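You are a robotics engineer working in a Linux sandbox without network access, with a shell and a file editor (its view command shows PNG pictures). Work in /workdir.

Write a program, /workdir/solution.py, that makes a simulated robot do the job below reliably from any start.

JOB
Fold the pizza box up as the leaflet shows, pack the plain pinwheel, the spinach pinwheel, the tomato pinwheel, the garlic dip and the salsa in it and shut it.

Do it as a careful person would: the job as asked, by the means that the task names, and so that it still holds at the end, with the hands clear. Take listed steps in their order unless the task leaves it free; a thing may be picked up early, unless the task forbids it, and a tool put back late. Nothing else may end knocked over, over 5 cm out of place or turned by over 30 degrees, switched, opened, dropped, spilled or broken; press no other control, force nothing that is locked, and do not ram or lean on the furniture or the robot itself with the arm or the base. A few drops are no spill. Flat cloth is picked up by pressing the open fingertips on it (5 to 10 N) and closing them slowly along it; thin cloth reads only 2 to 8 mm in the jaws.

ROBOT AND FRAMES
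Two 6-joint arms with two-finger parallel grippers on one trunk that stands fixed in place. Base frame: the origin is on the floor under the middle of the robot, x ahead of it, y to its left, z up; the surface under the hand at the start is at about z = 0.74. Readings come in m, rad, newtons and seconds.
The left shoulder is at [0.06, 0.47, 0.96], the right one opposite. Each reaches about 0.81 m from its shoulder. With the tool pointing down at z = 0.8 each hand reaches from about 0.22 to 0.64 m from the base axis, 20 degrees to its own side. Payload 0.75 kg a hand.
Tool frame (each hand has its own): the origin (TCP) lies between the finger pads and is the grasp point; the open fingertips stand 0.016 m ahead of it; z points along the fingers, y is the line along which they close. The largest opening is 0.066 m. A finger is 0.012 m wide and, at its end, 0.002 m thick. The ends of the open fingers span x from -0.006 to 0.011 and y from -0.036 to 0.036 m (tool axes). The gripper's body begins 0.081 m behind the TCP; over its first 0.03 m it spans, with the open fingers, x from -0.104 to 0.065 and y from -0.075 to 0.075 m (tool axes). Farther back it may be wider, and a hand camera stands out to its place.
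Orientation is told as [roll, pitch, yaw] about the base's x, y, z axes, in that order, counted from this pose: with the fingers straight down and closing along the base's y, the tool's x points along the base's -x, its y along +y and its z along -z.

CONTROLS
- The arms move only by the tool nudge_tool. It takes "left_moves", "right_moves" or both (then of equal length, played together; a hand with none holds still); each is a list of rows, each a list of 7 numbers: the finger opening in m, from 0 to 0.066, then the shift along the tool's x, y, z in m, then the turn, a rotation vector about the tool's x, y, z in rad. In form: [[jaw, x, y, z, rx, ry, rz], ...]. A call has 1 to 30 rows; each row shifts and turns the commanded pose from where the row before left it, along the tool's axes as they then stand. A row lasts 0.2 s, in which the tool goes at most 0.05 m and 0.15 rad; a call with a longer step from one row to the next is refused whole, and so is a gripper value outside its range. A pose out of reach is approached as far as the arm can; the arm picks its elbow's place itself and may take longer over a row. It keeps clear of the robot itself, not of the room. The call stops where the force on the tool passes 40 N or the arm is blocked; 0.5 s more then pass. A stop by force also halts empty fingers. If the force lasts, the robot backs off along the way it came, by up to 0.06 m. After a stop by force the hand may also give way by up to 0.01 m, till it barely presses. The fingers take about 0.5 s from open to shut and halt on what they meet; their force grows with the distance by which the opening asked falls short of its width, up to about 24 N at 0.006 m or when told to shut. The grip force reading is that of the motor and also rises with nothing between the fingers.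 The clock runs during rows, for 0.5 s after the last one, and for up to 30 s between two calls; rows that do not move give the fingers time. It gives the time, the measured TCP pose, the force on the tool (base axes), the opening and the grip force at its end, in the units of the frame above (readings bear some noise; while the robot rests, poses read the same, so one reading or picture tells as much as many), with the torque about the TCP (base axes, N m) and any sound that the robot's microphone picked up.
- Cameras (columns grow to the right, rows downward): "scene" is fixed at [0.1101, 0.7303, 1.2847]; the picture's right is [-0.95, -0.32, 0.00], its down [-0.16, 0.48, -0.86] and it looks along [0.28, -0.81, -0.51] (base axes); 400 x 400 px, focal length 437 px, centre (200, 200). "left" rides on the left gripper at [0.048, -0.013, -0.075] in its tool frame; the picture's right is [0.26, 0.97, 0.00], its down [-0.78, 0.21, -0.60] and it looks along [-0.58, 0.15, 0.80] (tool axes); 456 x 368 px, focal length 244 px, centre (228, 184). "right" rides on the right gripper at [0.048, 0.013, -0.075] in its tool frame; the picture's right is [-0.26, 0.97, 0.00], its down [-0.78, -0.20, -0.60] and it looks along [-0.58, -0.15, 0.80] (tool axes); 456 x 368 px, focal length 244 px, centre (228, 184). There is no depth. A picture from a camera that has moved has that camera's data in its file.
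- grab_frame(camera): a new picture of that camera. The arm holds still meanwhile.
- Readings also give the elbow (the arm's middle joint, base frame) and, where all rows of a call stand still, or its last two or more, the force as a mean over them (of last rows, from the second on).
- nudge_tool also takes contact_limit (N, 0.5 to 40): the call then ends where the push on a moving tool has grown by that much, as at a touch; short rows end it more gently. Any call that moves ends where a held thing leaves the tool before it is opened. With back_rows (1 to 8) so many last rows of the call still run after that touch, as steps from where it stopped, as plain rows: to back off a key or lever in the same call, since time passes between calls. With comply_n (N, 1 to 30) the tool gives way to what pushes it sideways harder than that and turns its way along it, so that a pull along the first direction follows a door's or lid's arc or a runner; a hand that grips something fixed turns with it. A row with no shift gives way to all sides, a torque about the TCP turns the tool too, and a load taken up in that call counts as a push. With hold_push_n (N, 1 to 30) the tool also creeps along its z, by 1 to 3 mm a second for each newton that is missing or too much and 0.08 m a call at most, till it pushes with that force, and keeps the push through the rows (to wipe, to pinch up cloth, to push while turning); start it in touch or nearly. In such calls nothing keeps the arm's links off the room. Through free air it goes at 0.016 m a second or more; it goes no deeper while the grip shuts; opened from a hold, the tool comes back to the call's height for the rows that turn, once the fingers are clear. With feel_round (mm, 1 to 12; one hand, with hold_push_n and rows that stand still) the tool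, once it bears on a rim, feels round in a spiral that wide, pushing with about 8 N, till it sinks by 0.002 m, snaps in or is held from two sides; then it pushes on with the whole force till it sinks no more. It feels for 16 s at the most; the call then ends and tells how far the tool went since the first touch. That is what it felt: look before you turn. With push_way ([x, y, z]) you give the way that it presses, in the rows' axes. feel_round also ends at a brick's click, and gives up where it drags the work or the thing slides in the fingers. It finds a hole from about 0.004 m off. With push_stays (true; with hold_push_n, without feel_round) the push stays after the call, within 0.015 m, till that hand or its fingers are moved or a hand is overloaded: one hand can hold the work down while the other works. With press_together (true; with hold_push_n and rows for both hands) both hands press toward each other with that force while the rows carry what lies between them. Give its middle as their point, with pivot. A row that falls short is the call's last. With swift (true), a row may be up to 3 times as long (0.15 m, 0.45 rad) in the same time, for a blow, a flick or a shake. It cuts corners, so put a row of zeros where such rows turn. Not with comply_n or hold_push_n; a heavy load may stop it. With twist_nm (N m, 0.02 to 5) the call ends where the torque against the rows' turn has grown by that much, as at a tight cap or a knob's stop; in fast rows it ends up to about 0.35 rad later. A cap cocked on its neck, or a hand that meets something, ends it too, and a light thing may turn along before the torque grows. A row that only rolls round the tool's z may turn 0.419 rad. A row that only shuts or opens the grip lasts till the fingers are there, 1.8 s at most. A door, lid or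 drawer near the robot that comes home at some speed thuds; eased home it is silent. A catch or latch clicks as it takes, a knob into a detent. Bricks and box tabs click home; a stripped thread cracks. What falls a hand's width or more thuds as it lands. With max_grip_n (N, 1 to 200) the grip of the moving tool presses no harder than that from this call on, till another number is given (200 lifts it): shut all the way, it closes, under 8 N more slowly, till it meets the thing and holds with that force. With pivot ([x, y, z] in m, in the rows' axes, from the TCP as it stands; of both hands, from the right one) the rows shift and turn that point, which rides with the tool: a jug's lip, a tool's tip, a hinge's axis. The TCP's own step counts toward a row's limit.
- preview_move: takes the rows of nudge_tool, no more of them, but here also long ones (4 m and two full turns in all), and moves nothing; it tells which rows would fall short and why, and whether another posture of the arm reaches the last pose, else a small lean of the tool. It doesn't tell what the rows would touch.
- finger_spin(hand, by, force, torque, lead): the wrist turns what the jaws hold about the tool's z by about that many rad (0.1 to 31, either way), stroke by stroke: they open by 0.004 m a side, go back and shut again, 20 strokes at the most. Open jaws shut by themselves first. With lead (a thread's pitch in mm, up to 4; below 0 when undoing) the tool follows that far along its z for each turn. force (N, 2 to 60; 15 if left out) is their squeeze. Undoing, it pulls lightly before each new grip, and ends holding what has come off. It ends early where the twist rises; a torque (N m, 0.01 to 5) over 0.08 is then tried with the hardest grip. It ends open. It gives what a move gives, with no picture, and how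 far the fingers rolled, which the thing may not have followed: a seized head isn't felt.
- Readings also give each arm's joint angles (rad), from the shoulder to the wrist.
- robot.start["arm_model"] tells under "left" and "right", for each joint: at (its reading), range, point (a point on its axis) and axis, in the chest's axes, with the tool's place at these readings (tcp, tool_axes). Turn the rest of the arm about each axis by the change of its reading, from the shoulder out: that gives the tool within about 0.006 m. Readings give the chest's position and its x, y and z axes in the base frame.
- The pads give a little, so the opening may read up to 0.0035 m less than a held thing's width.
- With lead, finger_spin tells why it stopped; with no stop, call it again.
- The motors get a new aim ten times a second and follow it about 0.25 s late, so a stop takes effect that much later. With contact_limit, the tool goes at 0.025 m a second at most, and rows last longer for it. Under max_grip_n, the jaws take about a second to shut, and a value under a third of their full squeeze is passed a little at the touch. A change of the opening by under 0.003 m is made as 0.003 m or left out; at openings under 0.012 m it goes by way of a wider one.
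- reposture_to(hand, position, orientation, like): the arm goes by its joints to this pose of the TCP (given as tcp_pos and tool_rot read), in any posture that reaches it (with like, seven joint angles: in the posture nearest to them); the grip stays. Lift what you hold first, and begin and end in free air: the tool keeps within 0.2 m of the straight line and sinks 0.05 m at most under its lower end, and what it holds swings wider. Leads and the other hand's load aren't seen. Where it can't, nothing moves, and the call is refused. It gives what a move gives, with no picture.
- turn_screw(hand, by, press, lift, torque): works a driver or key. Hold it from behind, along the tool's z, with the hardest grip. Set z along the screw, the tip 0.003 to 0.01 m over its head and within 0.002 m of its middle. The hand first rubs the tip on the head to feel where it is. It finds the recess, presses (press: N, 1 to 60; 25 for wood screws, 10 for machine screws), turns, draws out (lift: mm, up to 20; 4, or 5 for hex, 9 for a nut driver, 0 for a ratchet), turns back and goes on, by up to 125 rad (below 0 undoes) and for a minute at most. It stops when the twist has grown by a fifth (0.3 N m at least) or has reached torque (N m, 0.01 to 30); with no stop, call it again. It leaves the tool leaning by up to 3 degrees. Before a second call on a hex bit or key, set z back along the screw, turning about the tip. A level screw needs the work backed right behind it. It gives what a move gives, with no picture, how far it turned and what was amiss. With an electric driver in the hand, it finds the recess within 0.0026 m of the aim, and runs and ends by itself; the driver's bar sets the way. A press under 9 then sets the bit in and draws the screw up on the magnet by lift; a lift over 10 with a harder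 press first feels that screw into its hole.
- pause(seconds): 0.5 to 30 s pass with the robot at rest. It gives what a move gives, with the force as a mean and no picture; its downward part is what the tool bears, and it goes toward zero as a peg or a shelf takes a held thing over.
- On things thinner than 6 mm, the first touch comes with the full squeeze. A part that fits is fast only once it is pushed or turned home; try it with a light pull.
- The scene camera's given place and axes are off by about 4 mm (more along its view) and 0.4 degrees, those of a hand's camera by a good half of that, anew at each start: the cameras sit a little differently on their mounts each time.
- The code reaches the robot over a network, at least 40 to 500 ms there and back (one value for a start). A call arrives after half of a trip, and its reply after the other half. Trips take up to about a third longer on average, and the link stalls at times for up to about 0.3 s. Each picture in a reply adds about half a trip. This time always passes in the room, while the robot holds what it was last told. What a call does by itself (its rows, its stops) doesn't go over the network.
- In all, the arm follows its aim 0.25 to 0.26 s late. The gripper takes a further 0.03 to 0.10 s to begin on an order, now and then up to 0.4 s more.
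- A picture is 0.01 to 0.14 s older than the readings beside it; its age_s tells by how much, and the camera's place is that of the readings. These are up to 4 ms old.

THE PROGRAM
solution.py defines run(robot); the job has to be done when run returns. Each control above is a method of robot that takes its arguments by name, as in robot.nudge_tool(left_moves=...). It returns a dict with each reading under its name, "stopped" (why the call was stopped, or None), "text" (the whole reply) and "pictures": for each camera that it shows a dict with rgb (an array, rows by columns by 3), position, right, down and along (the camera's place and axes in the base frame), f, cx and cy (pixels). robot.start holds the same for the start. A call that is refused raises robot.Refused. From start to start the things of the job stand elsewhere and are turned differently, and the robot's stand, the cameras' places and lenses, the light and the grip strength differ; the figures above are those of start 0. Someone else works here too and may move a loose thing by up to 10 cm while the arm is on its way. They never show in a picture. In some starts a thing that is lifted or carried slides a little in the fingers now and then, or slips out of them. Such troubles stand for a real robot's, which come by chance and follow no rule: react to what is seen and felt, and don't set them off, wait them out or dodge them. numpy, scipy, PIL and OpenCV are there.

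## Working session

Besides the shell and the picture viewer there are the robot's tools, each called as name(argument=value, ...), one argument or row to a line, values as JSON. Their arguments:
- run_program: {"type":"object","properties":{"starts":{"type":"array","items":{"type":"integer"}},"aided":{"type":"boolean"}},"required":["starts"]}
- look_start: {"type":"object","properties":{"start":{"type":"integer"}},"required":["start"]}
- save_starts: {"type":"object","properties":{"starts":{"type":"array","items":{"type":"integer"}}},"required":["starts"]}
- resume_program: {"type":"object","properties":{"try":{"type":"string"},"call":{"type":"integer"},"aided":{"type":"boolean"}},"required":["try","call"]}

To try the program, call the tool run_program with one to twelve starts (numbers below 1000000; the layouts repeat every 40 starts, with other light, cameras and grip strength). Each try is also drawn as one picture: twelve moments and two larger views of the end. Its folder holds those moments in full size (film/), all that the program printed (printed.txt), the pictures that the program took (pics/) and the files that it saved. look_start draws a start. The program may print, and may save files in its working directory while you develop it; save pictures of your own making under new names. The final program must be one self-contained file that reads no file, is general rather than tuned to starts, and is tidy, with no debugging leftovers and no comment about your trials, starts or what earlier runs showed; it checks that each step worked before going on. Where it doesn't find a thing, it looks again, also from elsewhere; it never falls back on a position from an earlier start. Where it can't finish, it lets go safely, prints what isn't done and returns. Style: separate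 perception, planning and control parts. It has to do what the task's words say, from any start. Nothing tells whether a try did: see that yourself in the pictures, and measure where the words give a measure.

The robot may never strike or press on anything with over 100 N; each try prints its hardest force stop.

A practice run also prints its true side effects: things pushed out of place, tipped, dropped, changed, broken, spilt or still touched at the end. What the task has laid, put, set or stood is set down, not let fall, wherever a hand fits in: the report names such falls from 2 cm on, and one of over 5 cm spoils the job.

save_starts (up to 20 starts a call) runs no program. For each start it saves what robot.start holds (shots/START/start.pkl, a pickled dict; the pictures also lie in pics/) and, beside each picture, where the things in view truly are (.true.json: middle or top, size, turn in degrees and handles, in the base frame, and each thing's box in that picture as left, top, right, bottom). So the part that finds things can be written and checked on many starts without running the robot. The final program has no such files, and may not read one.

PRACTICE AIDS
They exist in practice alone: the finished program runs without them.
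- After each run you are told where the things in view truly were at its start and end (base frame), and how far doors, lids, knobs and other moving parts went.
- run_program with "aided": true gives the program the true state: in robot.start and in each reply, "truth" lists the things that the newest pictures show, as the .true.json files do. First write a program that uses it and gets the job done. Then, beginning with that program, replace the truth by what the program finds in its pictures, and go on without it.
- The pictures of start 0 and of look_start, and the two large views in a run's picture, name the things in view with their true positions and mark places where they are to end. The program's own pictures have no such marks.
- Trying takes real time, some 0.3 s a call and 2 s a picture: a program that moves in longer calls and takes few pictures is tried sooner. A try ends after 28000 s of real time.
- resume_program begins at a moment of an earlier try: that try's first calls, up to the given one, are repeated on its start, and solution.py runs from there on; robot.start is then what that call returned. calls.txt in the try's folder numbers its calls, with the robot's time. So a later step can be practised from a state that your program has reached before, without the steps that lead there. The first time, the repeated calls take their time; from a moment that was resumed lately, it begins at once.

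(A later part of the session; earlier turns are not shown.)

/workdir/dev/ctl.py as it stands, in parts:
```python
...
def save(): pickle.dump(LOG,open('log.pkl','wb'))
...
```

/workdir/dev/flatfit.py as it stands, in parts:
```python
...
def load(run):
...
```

resume_program(
  try="038_start9",
  call=175,
  aided=true,
)

```text
start 9: the program ran to its end; ended at 395 s after 28 calls; force stops 0; side effects: none; picture: runs/039_start9/film.png
truly, at the start (base frame, m): pizza box middle [0.393, -0.234, 0.741], turned 164.0 degrees; plain pinwheel middle [0.582, 0.172, 0.754], turned -85.0 degrees; pizza box inside top [0.393, -0.235, 0.743], turned 164.0 degrees; spinach pinwheel middle [0.497, 0.165, 0.754], turned -15.0 degrees; tomato pinwheel middle [0.413, 0.157, 0.754], turned 55.0 degrees; garlic dip middle [0.549, 0.087, 0.754], turned 95.0 degrees; salsa middle [0.46, 0.079, 0.754], turned 95.0 degrees; black serving tray middle [0.501, 0.124, 0.746], turned 95.0 degrees; pizza box right front ear middle [0.311, -0.079, 0.741], turned to -0.0 degrees (shut 90.0, open 0.0); pizza box inner wall middle [0.442, -0.059, 0.741], turned to 0.0 degrees (shut 90.0, open 0.0); pizza box right side middle [0.277, -0.201, 0.741], turned to 0.0 degrees (shut 90.0, open 0.0); pizza box wall top middle [0.435, -0.085, 0.741], turned to -0.0 degrees (shut 90.0, open 0.0); pizza box front wall middle [0.427, -0.112, 0.741], turned to -0.0 degrees (shut 90.0, open 0.0); small orange t-shirt middle [0.472, 0.368, 0.772], its own corners (two of the hem, then the upper outer ends) [[0.551, 0.373, 0.741], [0.479, 0.365, 0.741], [0.423, 0.467, 0.741], [0.527, 0.291, 0.741]], the middle of its top edge [0.388, 0.391, 0.745], 20% lying open; pizza box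 right back ear middle [0.243, -0.323, 0.741], turned to 0.0 degrees (shut 90.0, open 0.0); pizza box back wall middle [0.36, -0.355, 0.741], turned to -0.0 degrees (shut 90.0, open 0.0)
truly, at the end (base frame, m): pizza box middle [0.36, -0.185, 0.742], turned -179.0 degrees; plain pinwheel middle [0.582, 0.172, 0.754], turned -85.0 degrees; pizza box inside top [0.36, -0.187, 0.743], turned -179.0 degrees; spinach pinwheel middle [0.497, 0.165, 0.754], turned -15.0 degrees; tomato pinwheel middle [0.413, 0.157, 0.754], turned 55.0 degrees; garlic dip middle [0.549, 0.087, 0.754], turned 95.0 degrees; salsa middle [0.46, 0.079, 0.754], turned 95.0 degrees; pizza box left side middle [0.462, -0.184, 0.766], turned to 77.6 degrees (shut 90.0, open 0.0); pizza box right side middle [0.258, -0.187, 0.766], turned to 78.2 degrees (shut 90.0, open 0.0); pizza box back wall middle [0.362, -0.312, 0.741], turned to -0.0 degrees (shut 90.0, open 0.0); pizza box left back ear middle [0.461, -0.309, 0.766], turned to 6.0 degrees (shut 90.0, open 0.0); pizza box right back ear middle [0.263, -0.312, 0.766], turned to 6.5 degrees (shut 90.0, open 0.0); pizza box left front ear middle [0.432, -0.08, 0.772], turned to 78.8 degrees (shut 90.0, open 0.0); pizza box right front ear middle [0.285, -0.082, 0.771], turned to 77.4 degrees (shut 90.0, open 0.0); pizza box front wall middle [0.358, -0.062, 0.754], turned to 29.8 degrees (shut 90.0, open 0.0); pizza box wall top middle [0.358, -0.038, 0.768], turned to 1.3 degrees (shut 90.0, open 0.0)
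truly, parts that move: pizza box right front ear turns from 90 (shut) to 0 (open) degrees: -0 at the start, -0.5 to 140.3 on the way, 77.4 at the end; pizza box inner wall turns from 90 (shut) to 0 (open) degrees: 0 at the start, 0 to 1 on the way, 1 at the end; pizza box right side turns from 90 (shut) to 0 (open) degrees: 0 at the start, 0 to 82.2 on the way, 78.2 at the end; pizza box wall top turns from 90 (shut) to 0 (open) degrees: -0 at the start, -0.6 to 4.2 on the way, 1.3 at the end; pizza box front wall turns from 90 (shut) to 0 (open) degrees: -0 at the start, -0 to 55.8 on the way, 29.8 at the end; pizza box right back ear turns from 90 (shut) to 0 (open) degrees: 0 at the start, 0 to 6.5 on the way, 6.5 at the end; pizza box back wall turns from 90 (shut) to 0 (open) degrees: -0 at the start, -2.9 to 0.4 on the way, -0 at the end; pizza box left side turns from 90 (shut) to 0 (open) degrees: 79.3 at the start, 77.6 to 79.3 on the way, 77.6 at the end
180 hold w65.5 g0 (31 -29 5.6) (-34 -32 3.8) f 5 7 13 [361 -182 1.3d] FW=24 WT=1 FS=78 FFE=79 FBE=6 FWi=1 NS=78 NFE=78 NBE=6 NWi=1
183 under w3.2 g0 (-16 194 33.3) f -8 12 6 [360 -185 0.9d] FW=23 FS=78 FFE=79 FBE=6 FWi=1 NS=78 NFE=78 NBE=6 NWi=1
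184 up w3.5 g0 (-18 85 89.9) f -4 12 1 [360 -185 0.9d] FW=30 WT=1 IW=1 FS=78 FFE=79 FBE=6 FWi=1 NS=78 NFE=78 NBE=6 NWi=1
186 flat w43.7 g0 (-18 61 58.5) (-18 101 39.9) f 1 -2 4 [360 -185 0.9d] FW=30 WT=1 IW=1 FS=78 FFE=79 FBE=6 FWi=1 NS=78 NFE=78 NBE=6 NWi=1
188 down w40.8 g0 (-17 66 39.8) (-17 104 24.4) f -4 10 2 [360 -186 0.9d] FW=30 WT=1 IW=1 FS=78 FFE=79 FBE=6 FWi=1 NS=78 NFE=77 NBE=6 NWi=1
189 down w26.7 g0 (-18 78 25.1) (-18 105 21.2) f -6 15 3 [360 -186 0.9d] FW=30 WT=1 IW=1 FS=78 FFE=79 FBE=6 FWi=1 NS=78 NFE=77 NBE=6 NWi=1
190 down w16.8 g0 (-17 88 19.4) (-18 105 19.4) f -6 18 2 [360 -186 0.9d] FW=30 WT=1 IW=1 FS=78 FFE=79 FBE=6 FWi=1 NS=78 NFE=77 NBE=6 NWi=1
191 down w10.3 g0 (-15 95 18.0) (-15 105 18.0) f 8 -20 -4 [360 -186 0.9d] FW=30 WT=1 IW=1 FS=78 FFE=79 FBE=6 FWi=1 NS=78 NFE=77 NBE=6 NWi=1
192 squeeze w0.0 g24 (-14 100 17.6) f 7 -18 -4 [360 -186 0.9d] FW=30 WT=1 IW=1 FS=78 FFE=79 FBE=6 FWi=1 NS=78 NFE=77 NBE=6 NWi=1
195 open w30.0 g0 (-41 85 83.8) (-41 115 83.8) f 7 -16 -3 [360 -186 0.9d] FW=30 WT=1 IW=1 FS=78 FFE=79 FBE=6 FWi=1 NS=78 NFE=77 NBE=6 NWi=1
202 end w66.0 g0 (32 -24 103.2) (-34 -24 103.3) f -0 -2 -4 [360 -185 0.7d] FW=30 WT=1 IW=1 FS=78 FFE=79 FBE=6 FWi=1 NS=78 NFE=77 NBE=6 NWi=1
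checkpoint e 203
```

```bash
cd /workdir
python3 - <<'E'
import pickle
from PIL import Image, ImageDraw
S=[]
for r in ('036','038','039'):
    S+=[l for l in pickle.load(open(f'runs/{r}_start9/log.pkl','rb')) if l['kind']=='shot' and l['cam']!='scene']
print(len(S))
ix=[0,1,3,4,6,9,13,16,18,19,20,21]
W=Image.new('RGB',(456*3,368*4))
for k,i in enumerate(ix):
    if i>=len(S): break
    im=Image.fromarray(S[i]['pic']['rgb']); ImageDraw.Draw(im).text((2,2),f"{i} {S[i]['cam']} {S[i]['tag']}",fill=(0,255,0)); W.paste(im,((k%3)*456,(k//3)*368))
W.save('tmp/m.png')
E
```

```text
24
```

View /workdir/tmp/m.png

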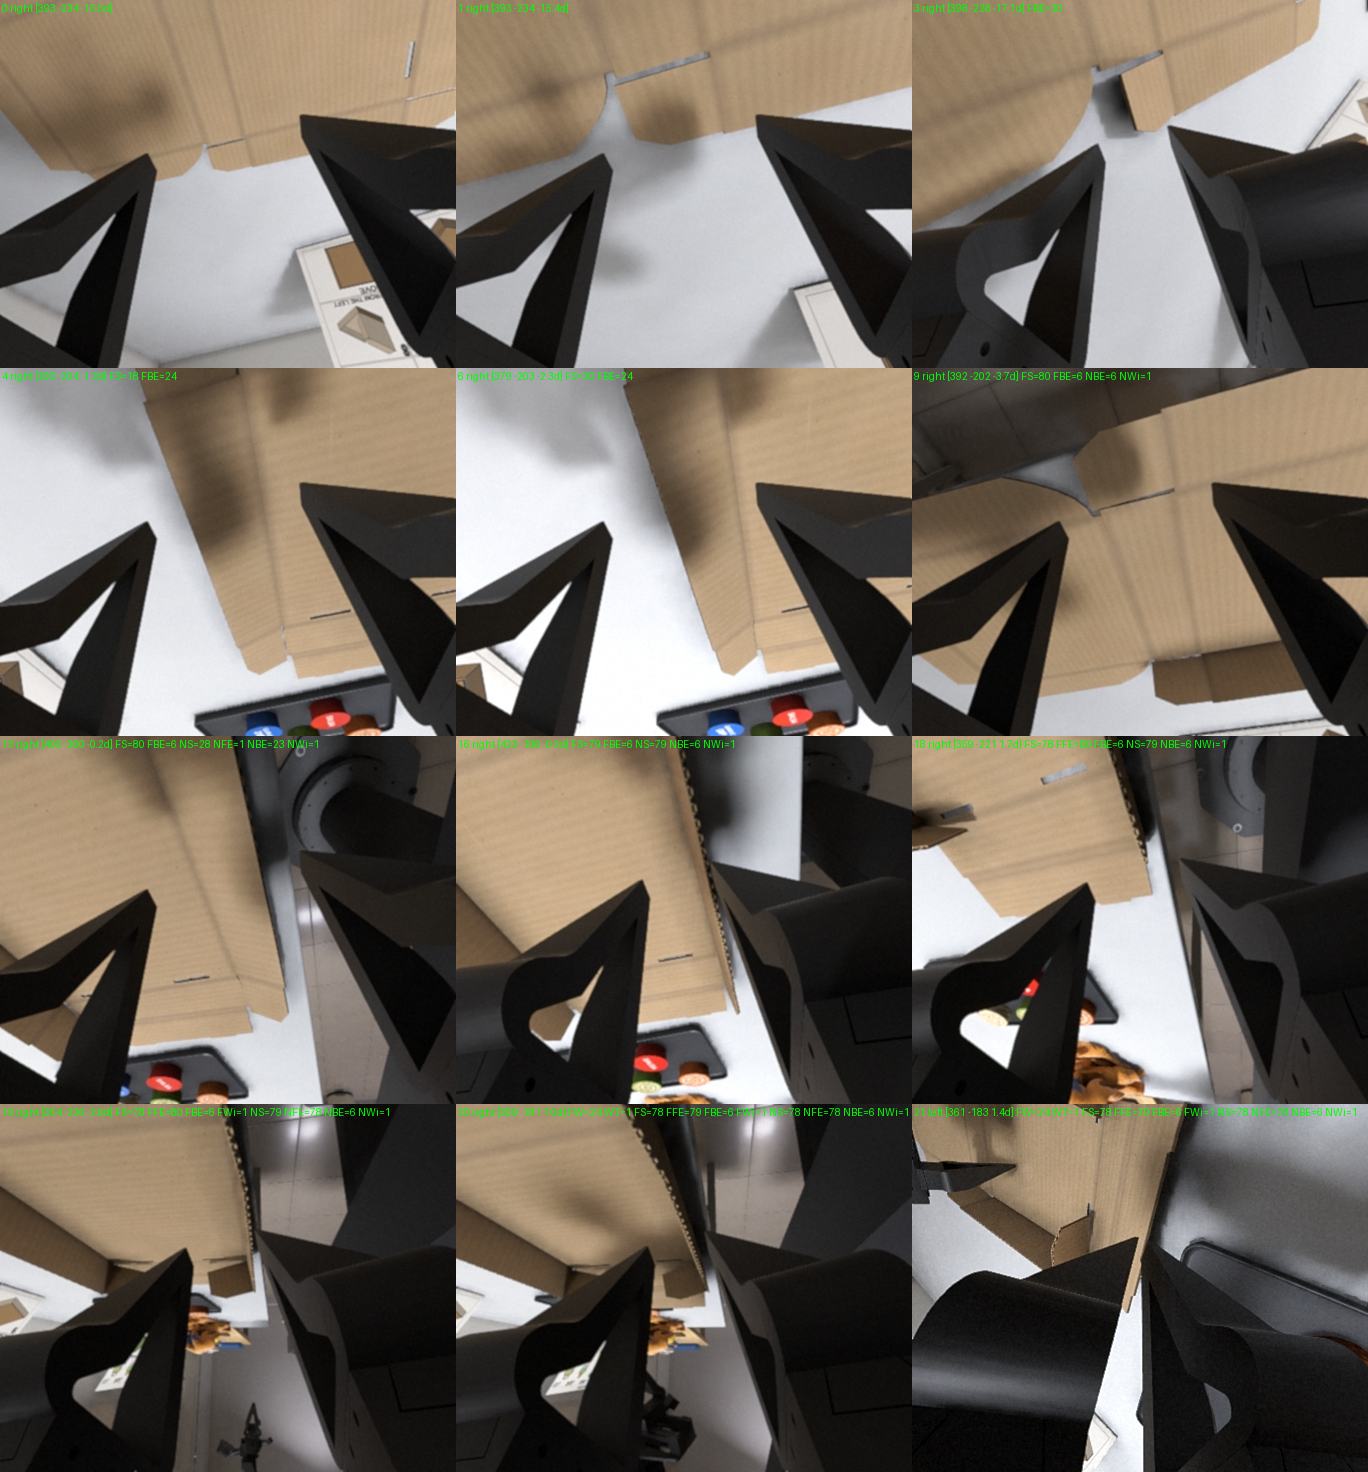

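```bash
cd /workdir && cat > tmp/col.py <<'E'
import pickle,json,numpy as np,cv2
from PIL import Image
np.set_printoptions(precision=2,suppress=True,linewidth=170)
W=Image.new('RGB',(228*8,184*5))
for s in range(20):
    st=pickle.load(open(f'shots/{s}/start.pkl','rb')); out=[]
    for k,c in enumerate(('right','left')):
        im=st['pictures'][c]['rgb']; W.paste(Image.fromarray(im).resize((228,184),Image.LANCZOS),(((2*s+k)%8)*228,((2*s+k)//8)*184))
        f=cv2.GaussianBlur(im.astype('f4'),(0,0),1.5)+2; L=f.mean(2); rb=np.log(f[...,0]/f[...,2]); g=np.log(f[...,1])-np.log(f[...,0]*f[...,2])/2
        t=(L>130)&(L<245)&(abs(rb)<.25); w=np.median(rb[t]) if t.any() else 0; wg=np.median(g[t]) if t.any() else 0
        cd=(L>70)&(rb-w>.28)&(rb-w<.9)&(abs(g-wg)<.12)
        noise=np.std((im.astype('f4')-cv2.GaussianBlur(im.astype('f4'),(0,0),1))[...,0][cv2.erode(t.astype('u1'),np.ones((9,9)))>0])
        out.append('%s tab %.2f %.2f n%.1f card %5d %s %.2f'%(c[0],w,wg,noise,cd.sum(),np.percentile(rb[cd]-w,[10,50,90]) if cd.any() else '',np.median(g[cd]-wg) if cd.any() else 0))
    print(s,' | '.join(out), st['pictures']['right']['f'],np.round(st['right_tcp_pos'],2),np.round(st['left_tcp_pos'],2))
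W.save('tmp/m.png')
E
python3 tmp/col.py 2>/dev/null
```

```text
0 r tab 0.06 -0.01 n6.3 card 66844 [0.4  0.43 0.5 ] 0.04 | l tab -0.04 0.00 n2.7 card 13298 [0.39 0.48 0.79] 0.05 244.3 [ 0.28 -0.05  0.94] [0.36 0.35 1.07]
1 r tab 0.06 0.01 n9.4 card 62727 [0.34 0.37 0.45] 0.04 | l tab 0.00 0.00 n1.5 card 12452 [0.37 0.45 0.82] 0.05 244.3 [ 0.35 -0.03  0.97] [0.4  0.33 1.01]
2 r tab 0.08 -0.01 n3.1 card 59001 [0.33 0.37 0.43] 0.04 | l tab 0.02 -0.02 n2.9 card 16106 [0.39 0.43 0.74] 0.05 244.3 [ 0.35 -0.05  1.01] [0.36 0.29 1.01]
3 r tab 0.07 0.02 n5.5 card 63269 [0.32 0.36 0.44] 0.04 | l tab 0.05 0.01 n2.4 card 17400 [0.38 0.43 0.67] 0.05 244.3 [ 0.39 -0.13  0.97] [0.38 0.18 0.97]
4 r tab 0.04 0.01 n3.0 card 64122 [0.34 0.37 0.42] 0.04 | l tab -0.02 0.00 n1.5 card 16566 [0.37 0.44 0.68] 0.05 244.3 [0.35 0.01 0.97] [0.36 0.4  1.07]
5 r tab -0.00 -0.01 n9.1 card 40949 [0.38 0.41 0.44] 0.04 | l tab -0.00 -0.01 n8.0 card 30029 [0.31 0.37 0.43] 0.05 244.3 [ 0.33 -0.14  1.04] [0.32 0.72 1.05]
6 r tab -0.07 -0.01 n5.1 card 48773 [0.31 0.34 0.4 ] 0.03 | l tab -0.20 0.00 n4.8 card 16089 [0.35 0.41 0.84] 0.03 244.3 [ 0.28 -0.08  1.04] [0.36 0.21 0.99]
7 r tab -0.10 0.02 n2.4 card 55965 [0.3  0.33 0.4 ] 0.03 | l tab -0.05 0.01 n3.8 card 29955 [0.3  0.38 0.43] 0.05 244.3 [ 0.34 -0.07  0.99] [0.29 0.75 1.06]
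8 r tab 0.04 -0.00 n2.9 card 42218 [0.37 0.4  0.44] 0.04 | l tab -0.08 0.01 n3.2 card 14390 [0.4  0.49 0.82] 0.05 244.3 [ 0.28 -0.07  1.07] [0.47 0.36 0.98]
9 r tab -0.02 -0.00 n2.9 card 38177 [0.38 0.41 0.45] 0.04 | l tab -0.05 -0.01 n3.7 card 16982 [0.37 0.44 0.63] 0.05 244.3 [ 0.27 -0.1   1.05] [0.33 0.13 0.99]
10 r tab -0.07 0.01 n4.4 card 54379 [0.33 0.37 0.41] 0.04 | l tab -0.05 0.02 n1.5 card 12433 [0.35 0.52 0.85] 0.05 244.3 [ 0.35 -0.05  0.99] [0.43 0.31 0.99]
11 r tab 0.02 -0.01 n3.6 card 56438 [0.33 0.36 0.42] 0.04 | l tab -0.00 -0.01 n4.0 card 17690 [0.32 0.37 0.69] 0.04 244.3 [ 0.33 -0.12  1.05] [0.37 0.2  0.99]
12 r tab 0.04 0.00 n4.9 card 70564 [0.39 0.41 0.48] 0.04 | l tab 0.04 -0.00 n2.6 card 20008 [0.37 0.45 0.53] 0.05 244.3 [ 0.38 -0.17  0.98] [0.26 0.12 1.07]
13 r tab -0.00 -0.03 n6.4 card 51169 [0.38 0.4  0.45] 0.04 | l tab -0.05 -0.02 n4.4 card 21896 [0.37 0.44 0.66] 0.04 244.3 [ 0.34 -0.24  0.99] [0.34 0.08 1.03]
14 r tab 0.07 0.00 n9.8 card 60460 [0.33 0.36 0.41] 0.04 | l tab -0.02 0.01 n1.9 card 18409 [0.39 0.44 0.75] 0.05 244.3 [ 0.35 -0.06  0.97] [0.36 0.21 0.98]
15 r tab -0.05 0.01 n8.1 card 43149 [0.32 0.35 0.38] 0.04 | l tab -0.10 -0.02 n1.3 card 18446 [0.38 0.42 0.51] 0.04 244.3 [ 0.28 -0.09  1.05] [0.31 0.16 1.07]
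16 r tab 0.03 -0.01 n9.9 card 53639 [0.31 0.34 0.4 ] 0.03 | l tab -0.07 -0.02 n1.7 card 17016 [0.37 0.42 0.8 ] 0.04 244.3 [ 0.29 -0.03  1.05] [0.36 0.36 1.06]
17 r tab -0.13 -0.01 n5.2 card 67882 [0.38 0.42 0.46] 0.04 | l tab -0.04 0.00 n1.2 card 10760 [0.37 0.46 0.83] 0.04 244.3 [0.29 0.01 0.94] [0.43 0.42 1.03]
18 r tab -0.02 -0.01 n4.8 card 33306 [0.37 0.39 0.43] 0.04 | l tab -0.12 0.00 n1.8 card 14278 [0.37 0.41 0.71] 0.04 244.3 [ 0.26 -0.12  1.07] [0.32 0.15 1.03]
19 r tab -0.05 -0.01 n9.6 card 52060 [0.31 0.34 0.38] 0.03 | l tab 0.01 -0.03 n2.2 card 17718 [0.33 0.36 0.76] 0.03 244.3 [ 0.27 -0.09  1.07] [0.35 0.23 1.05]
```

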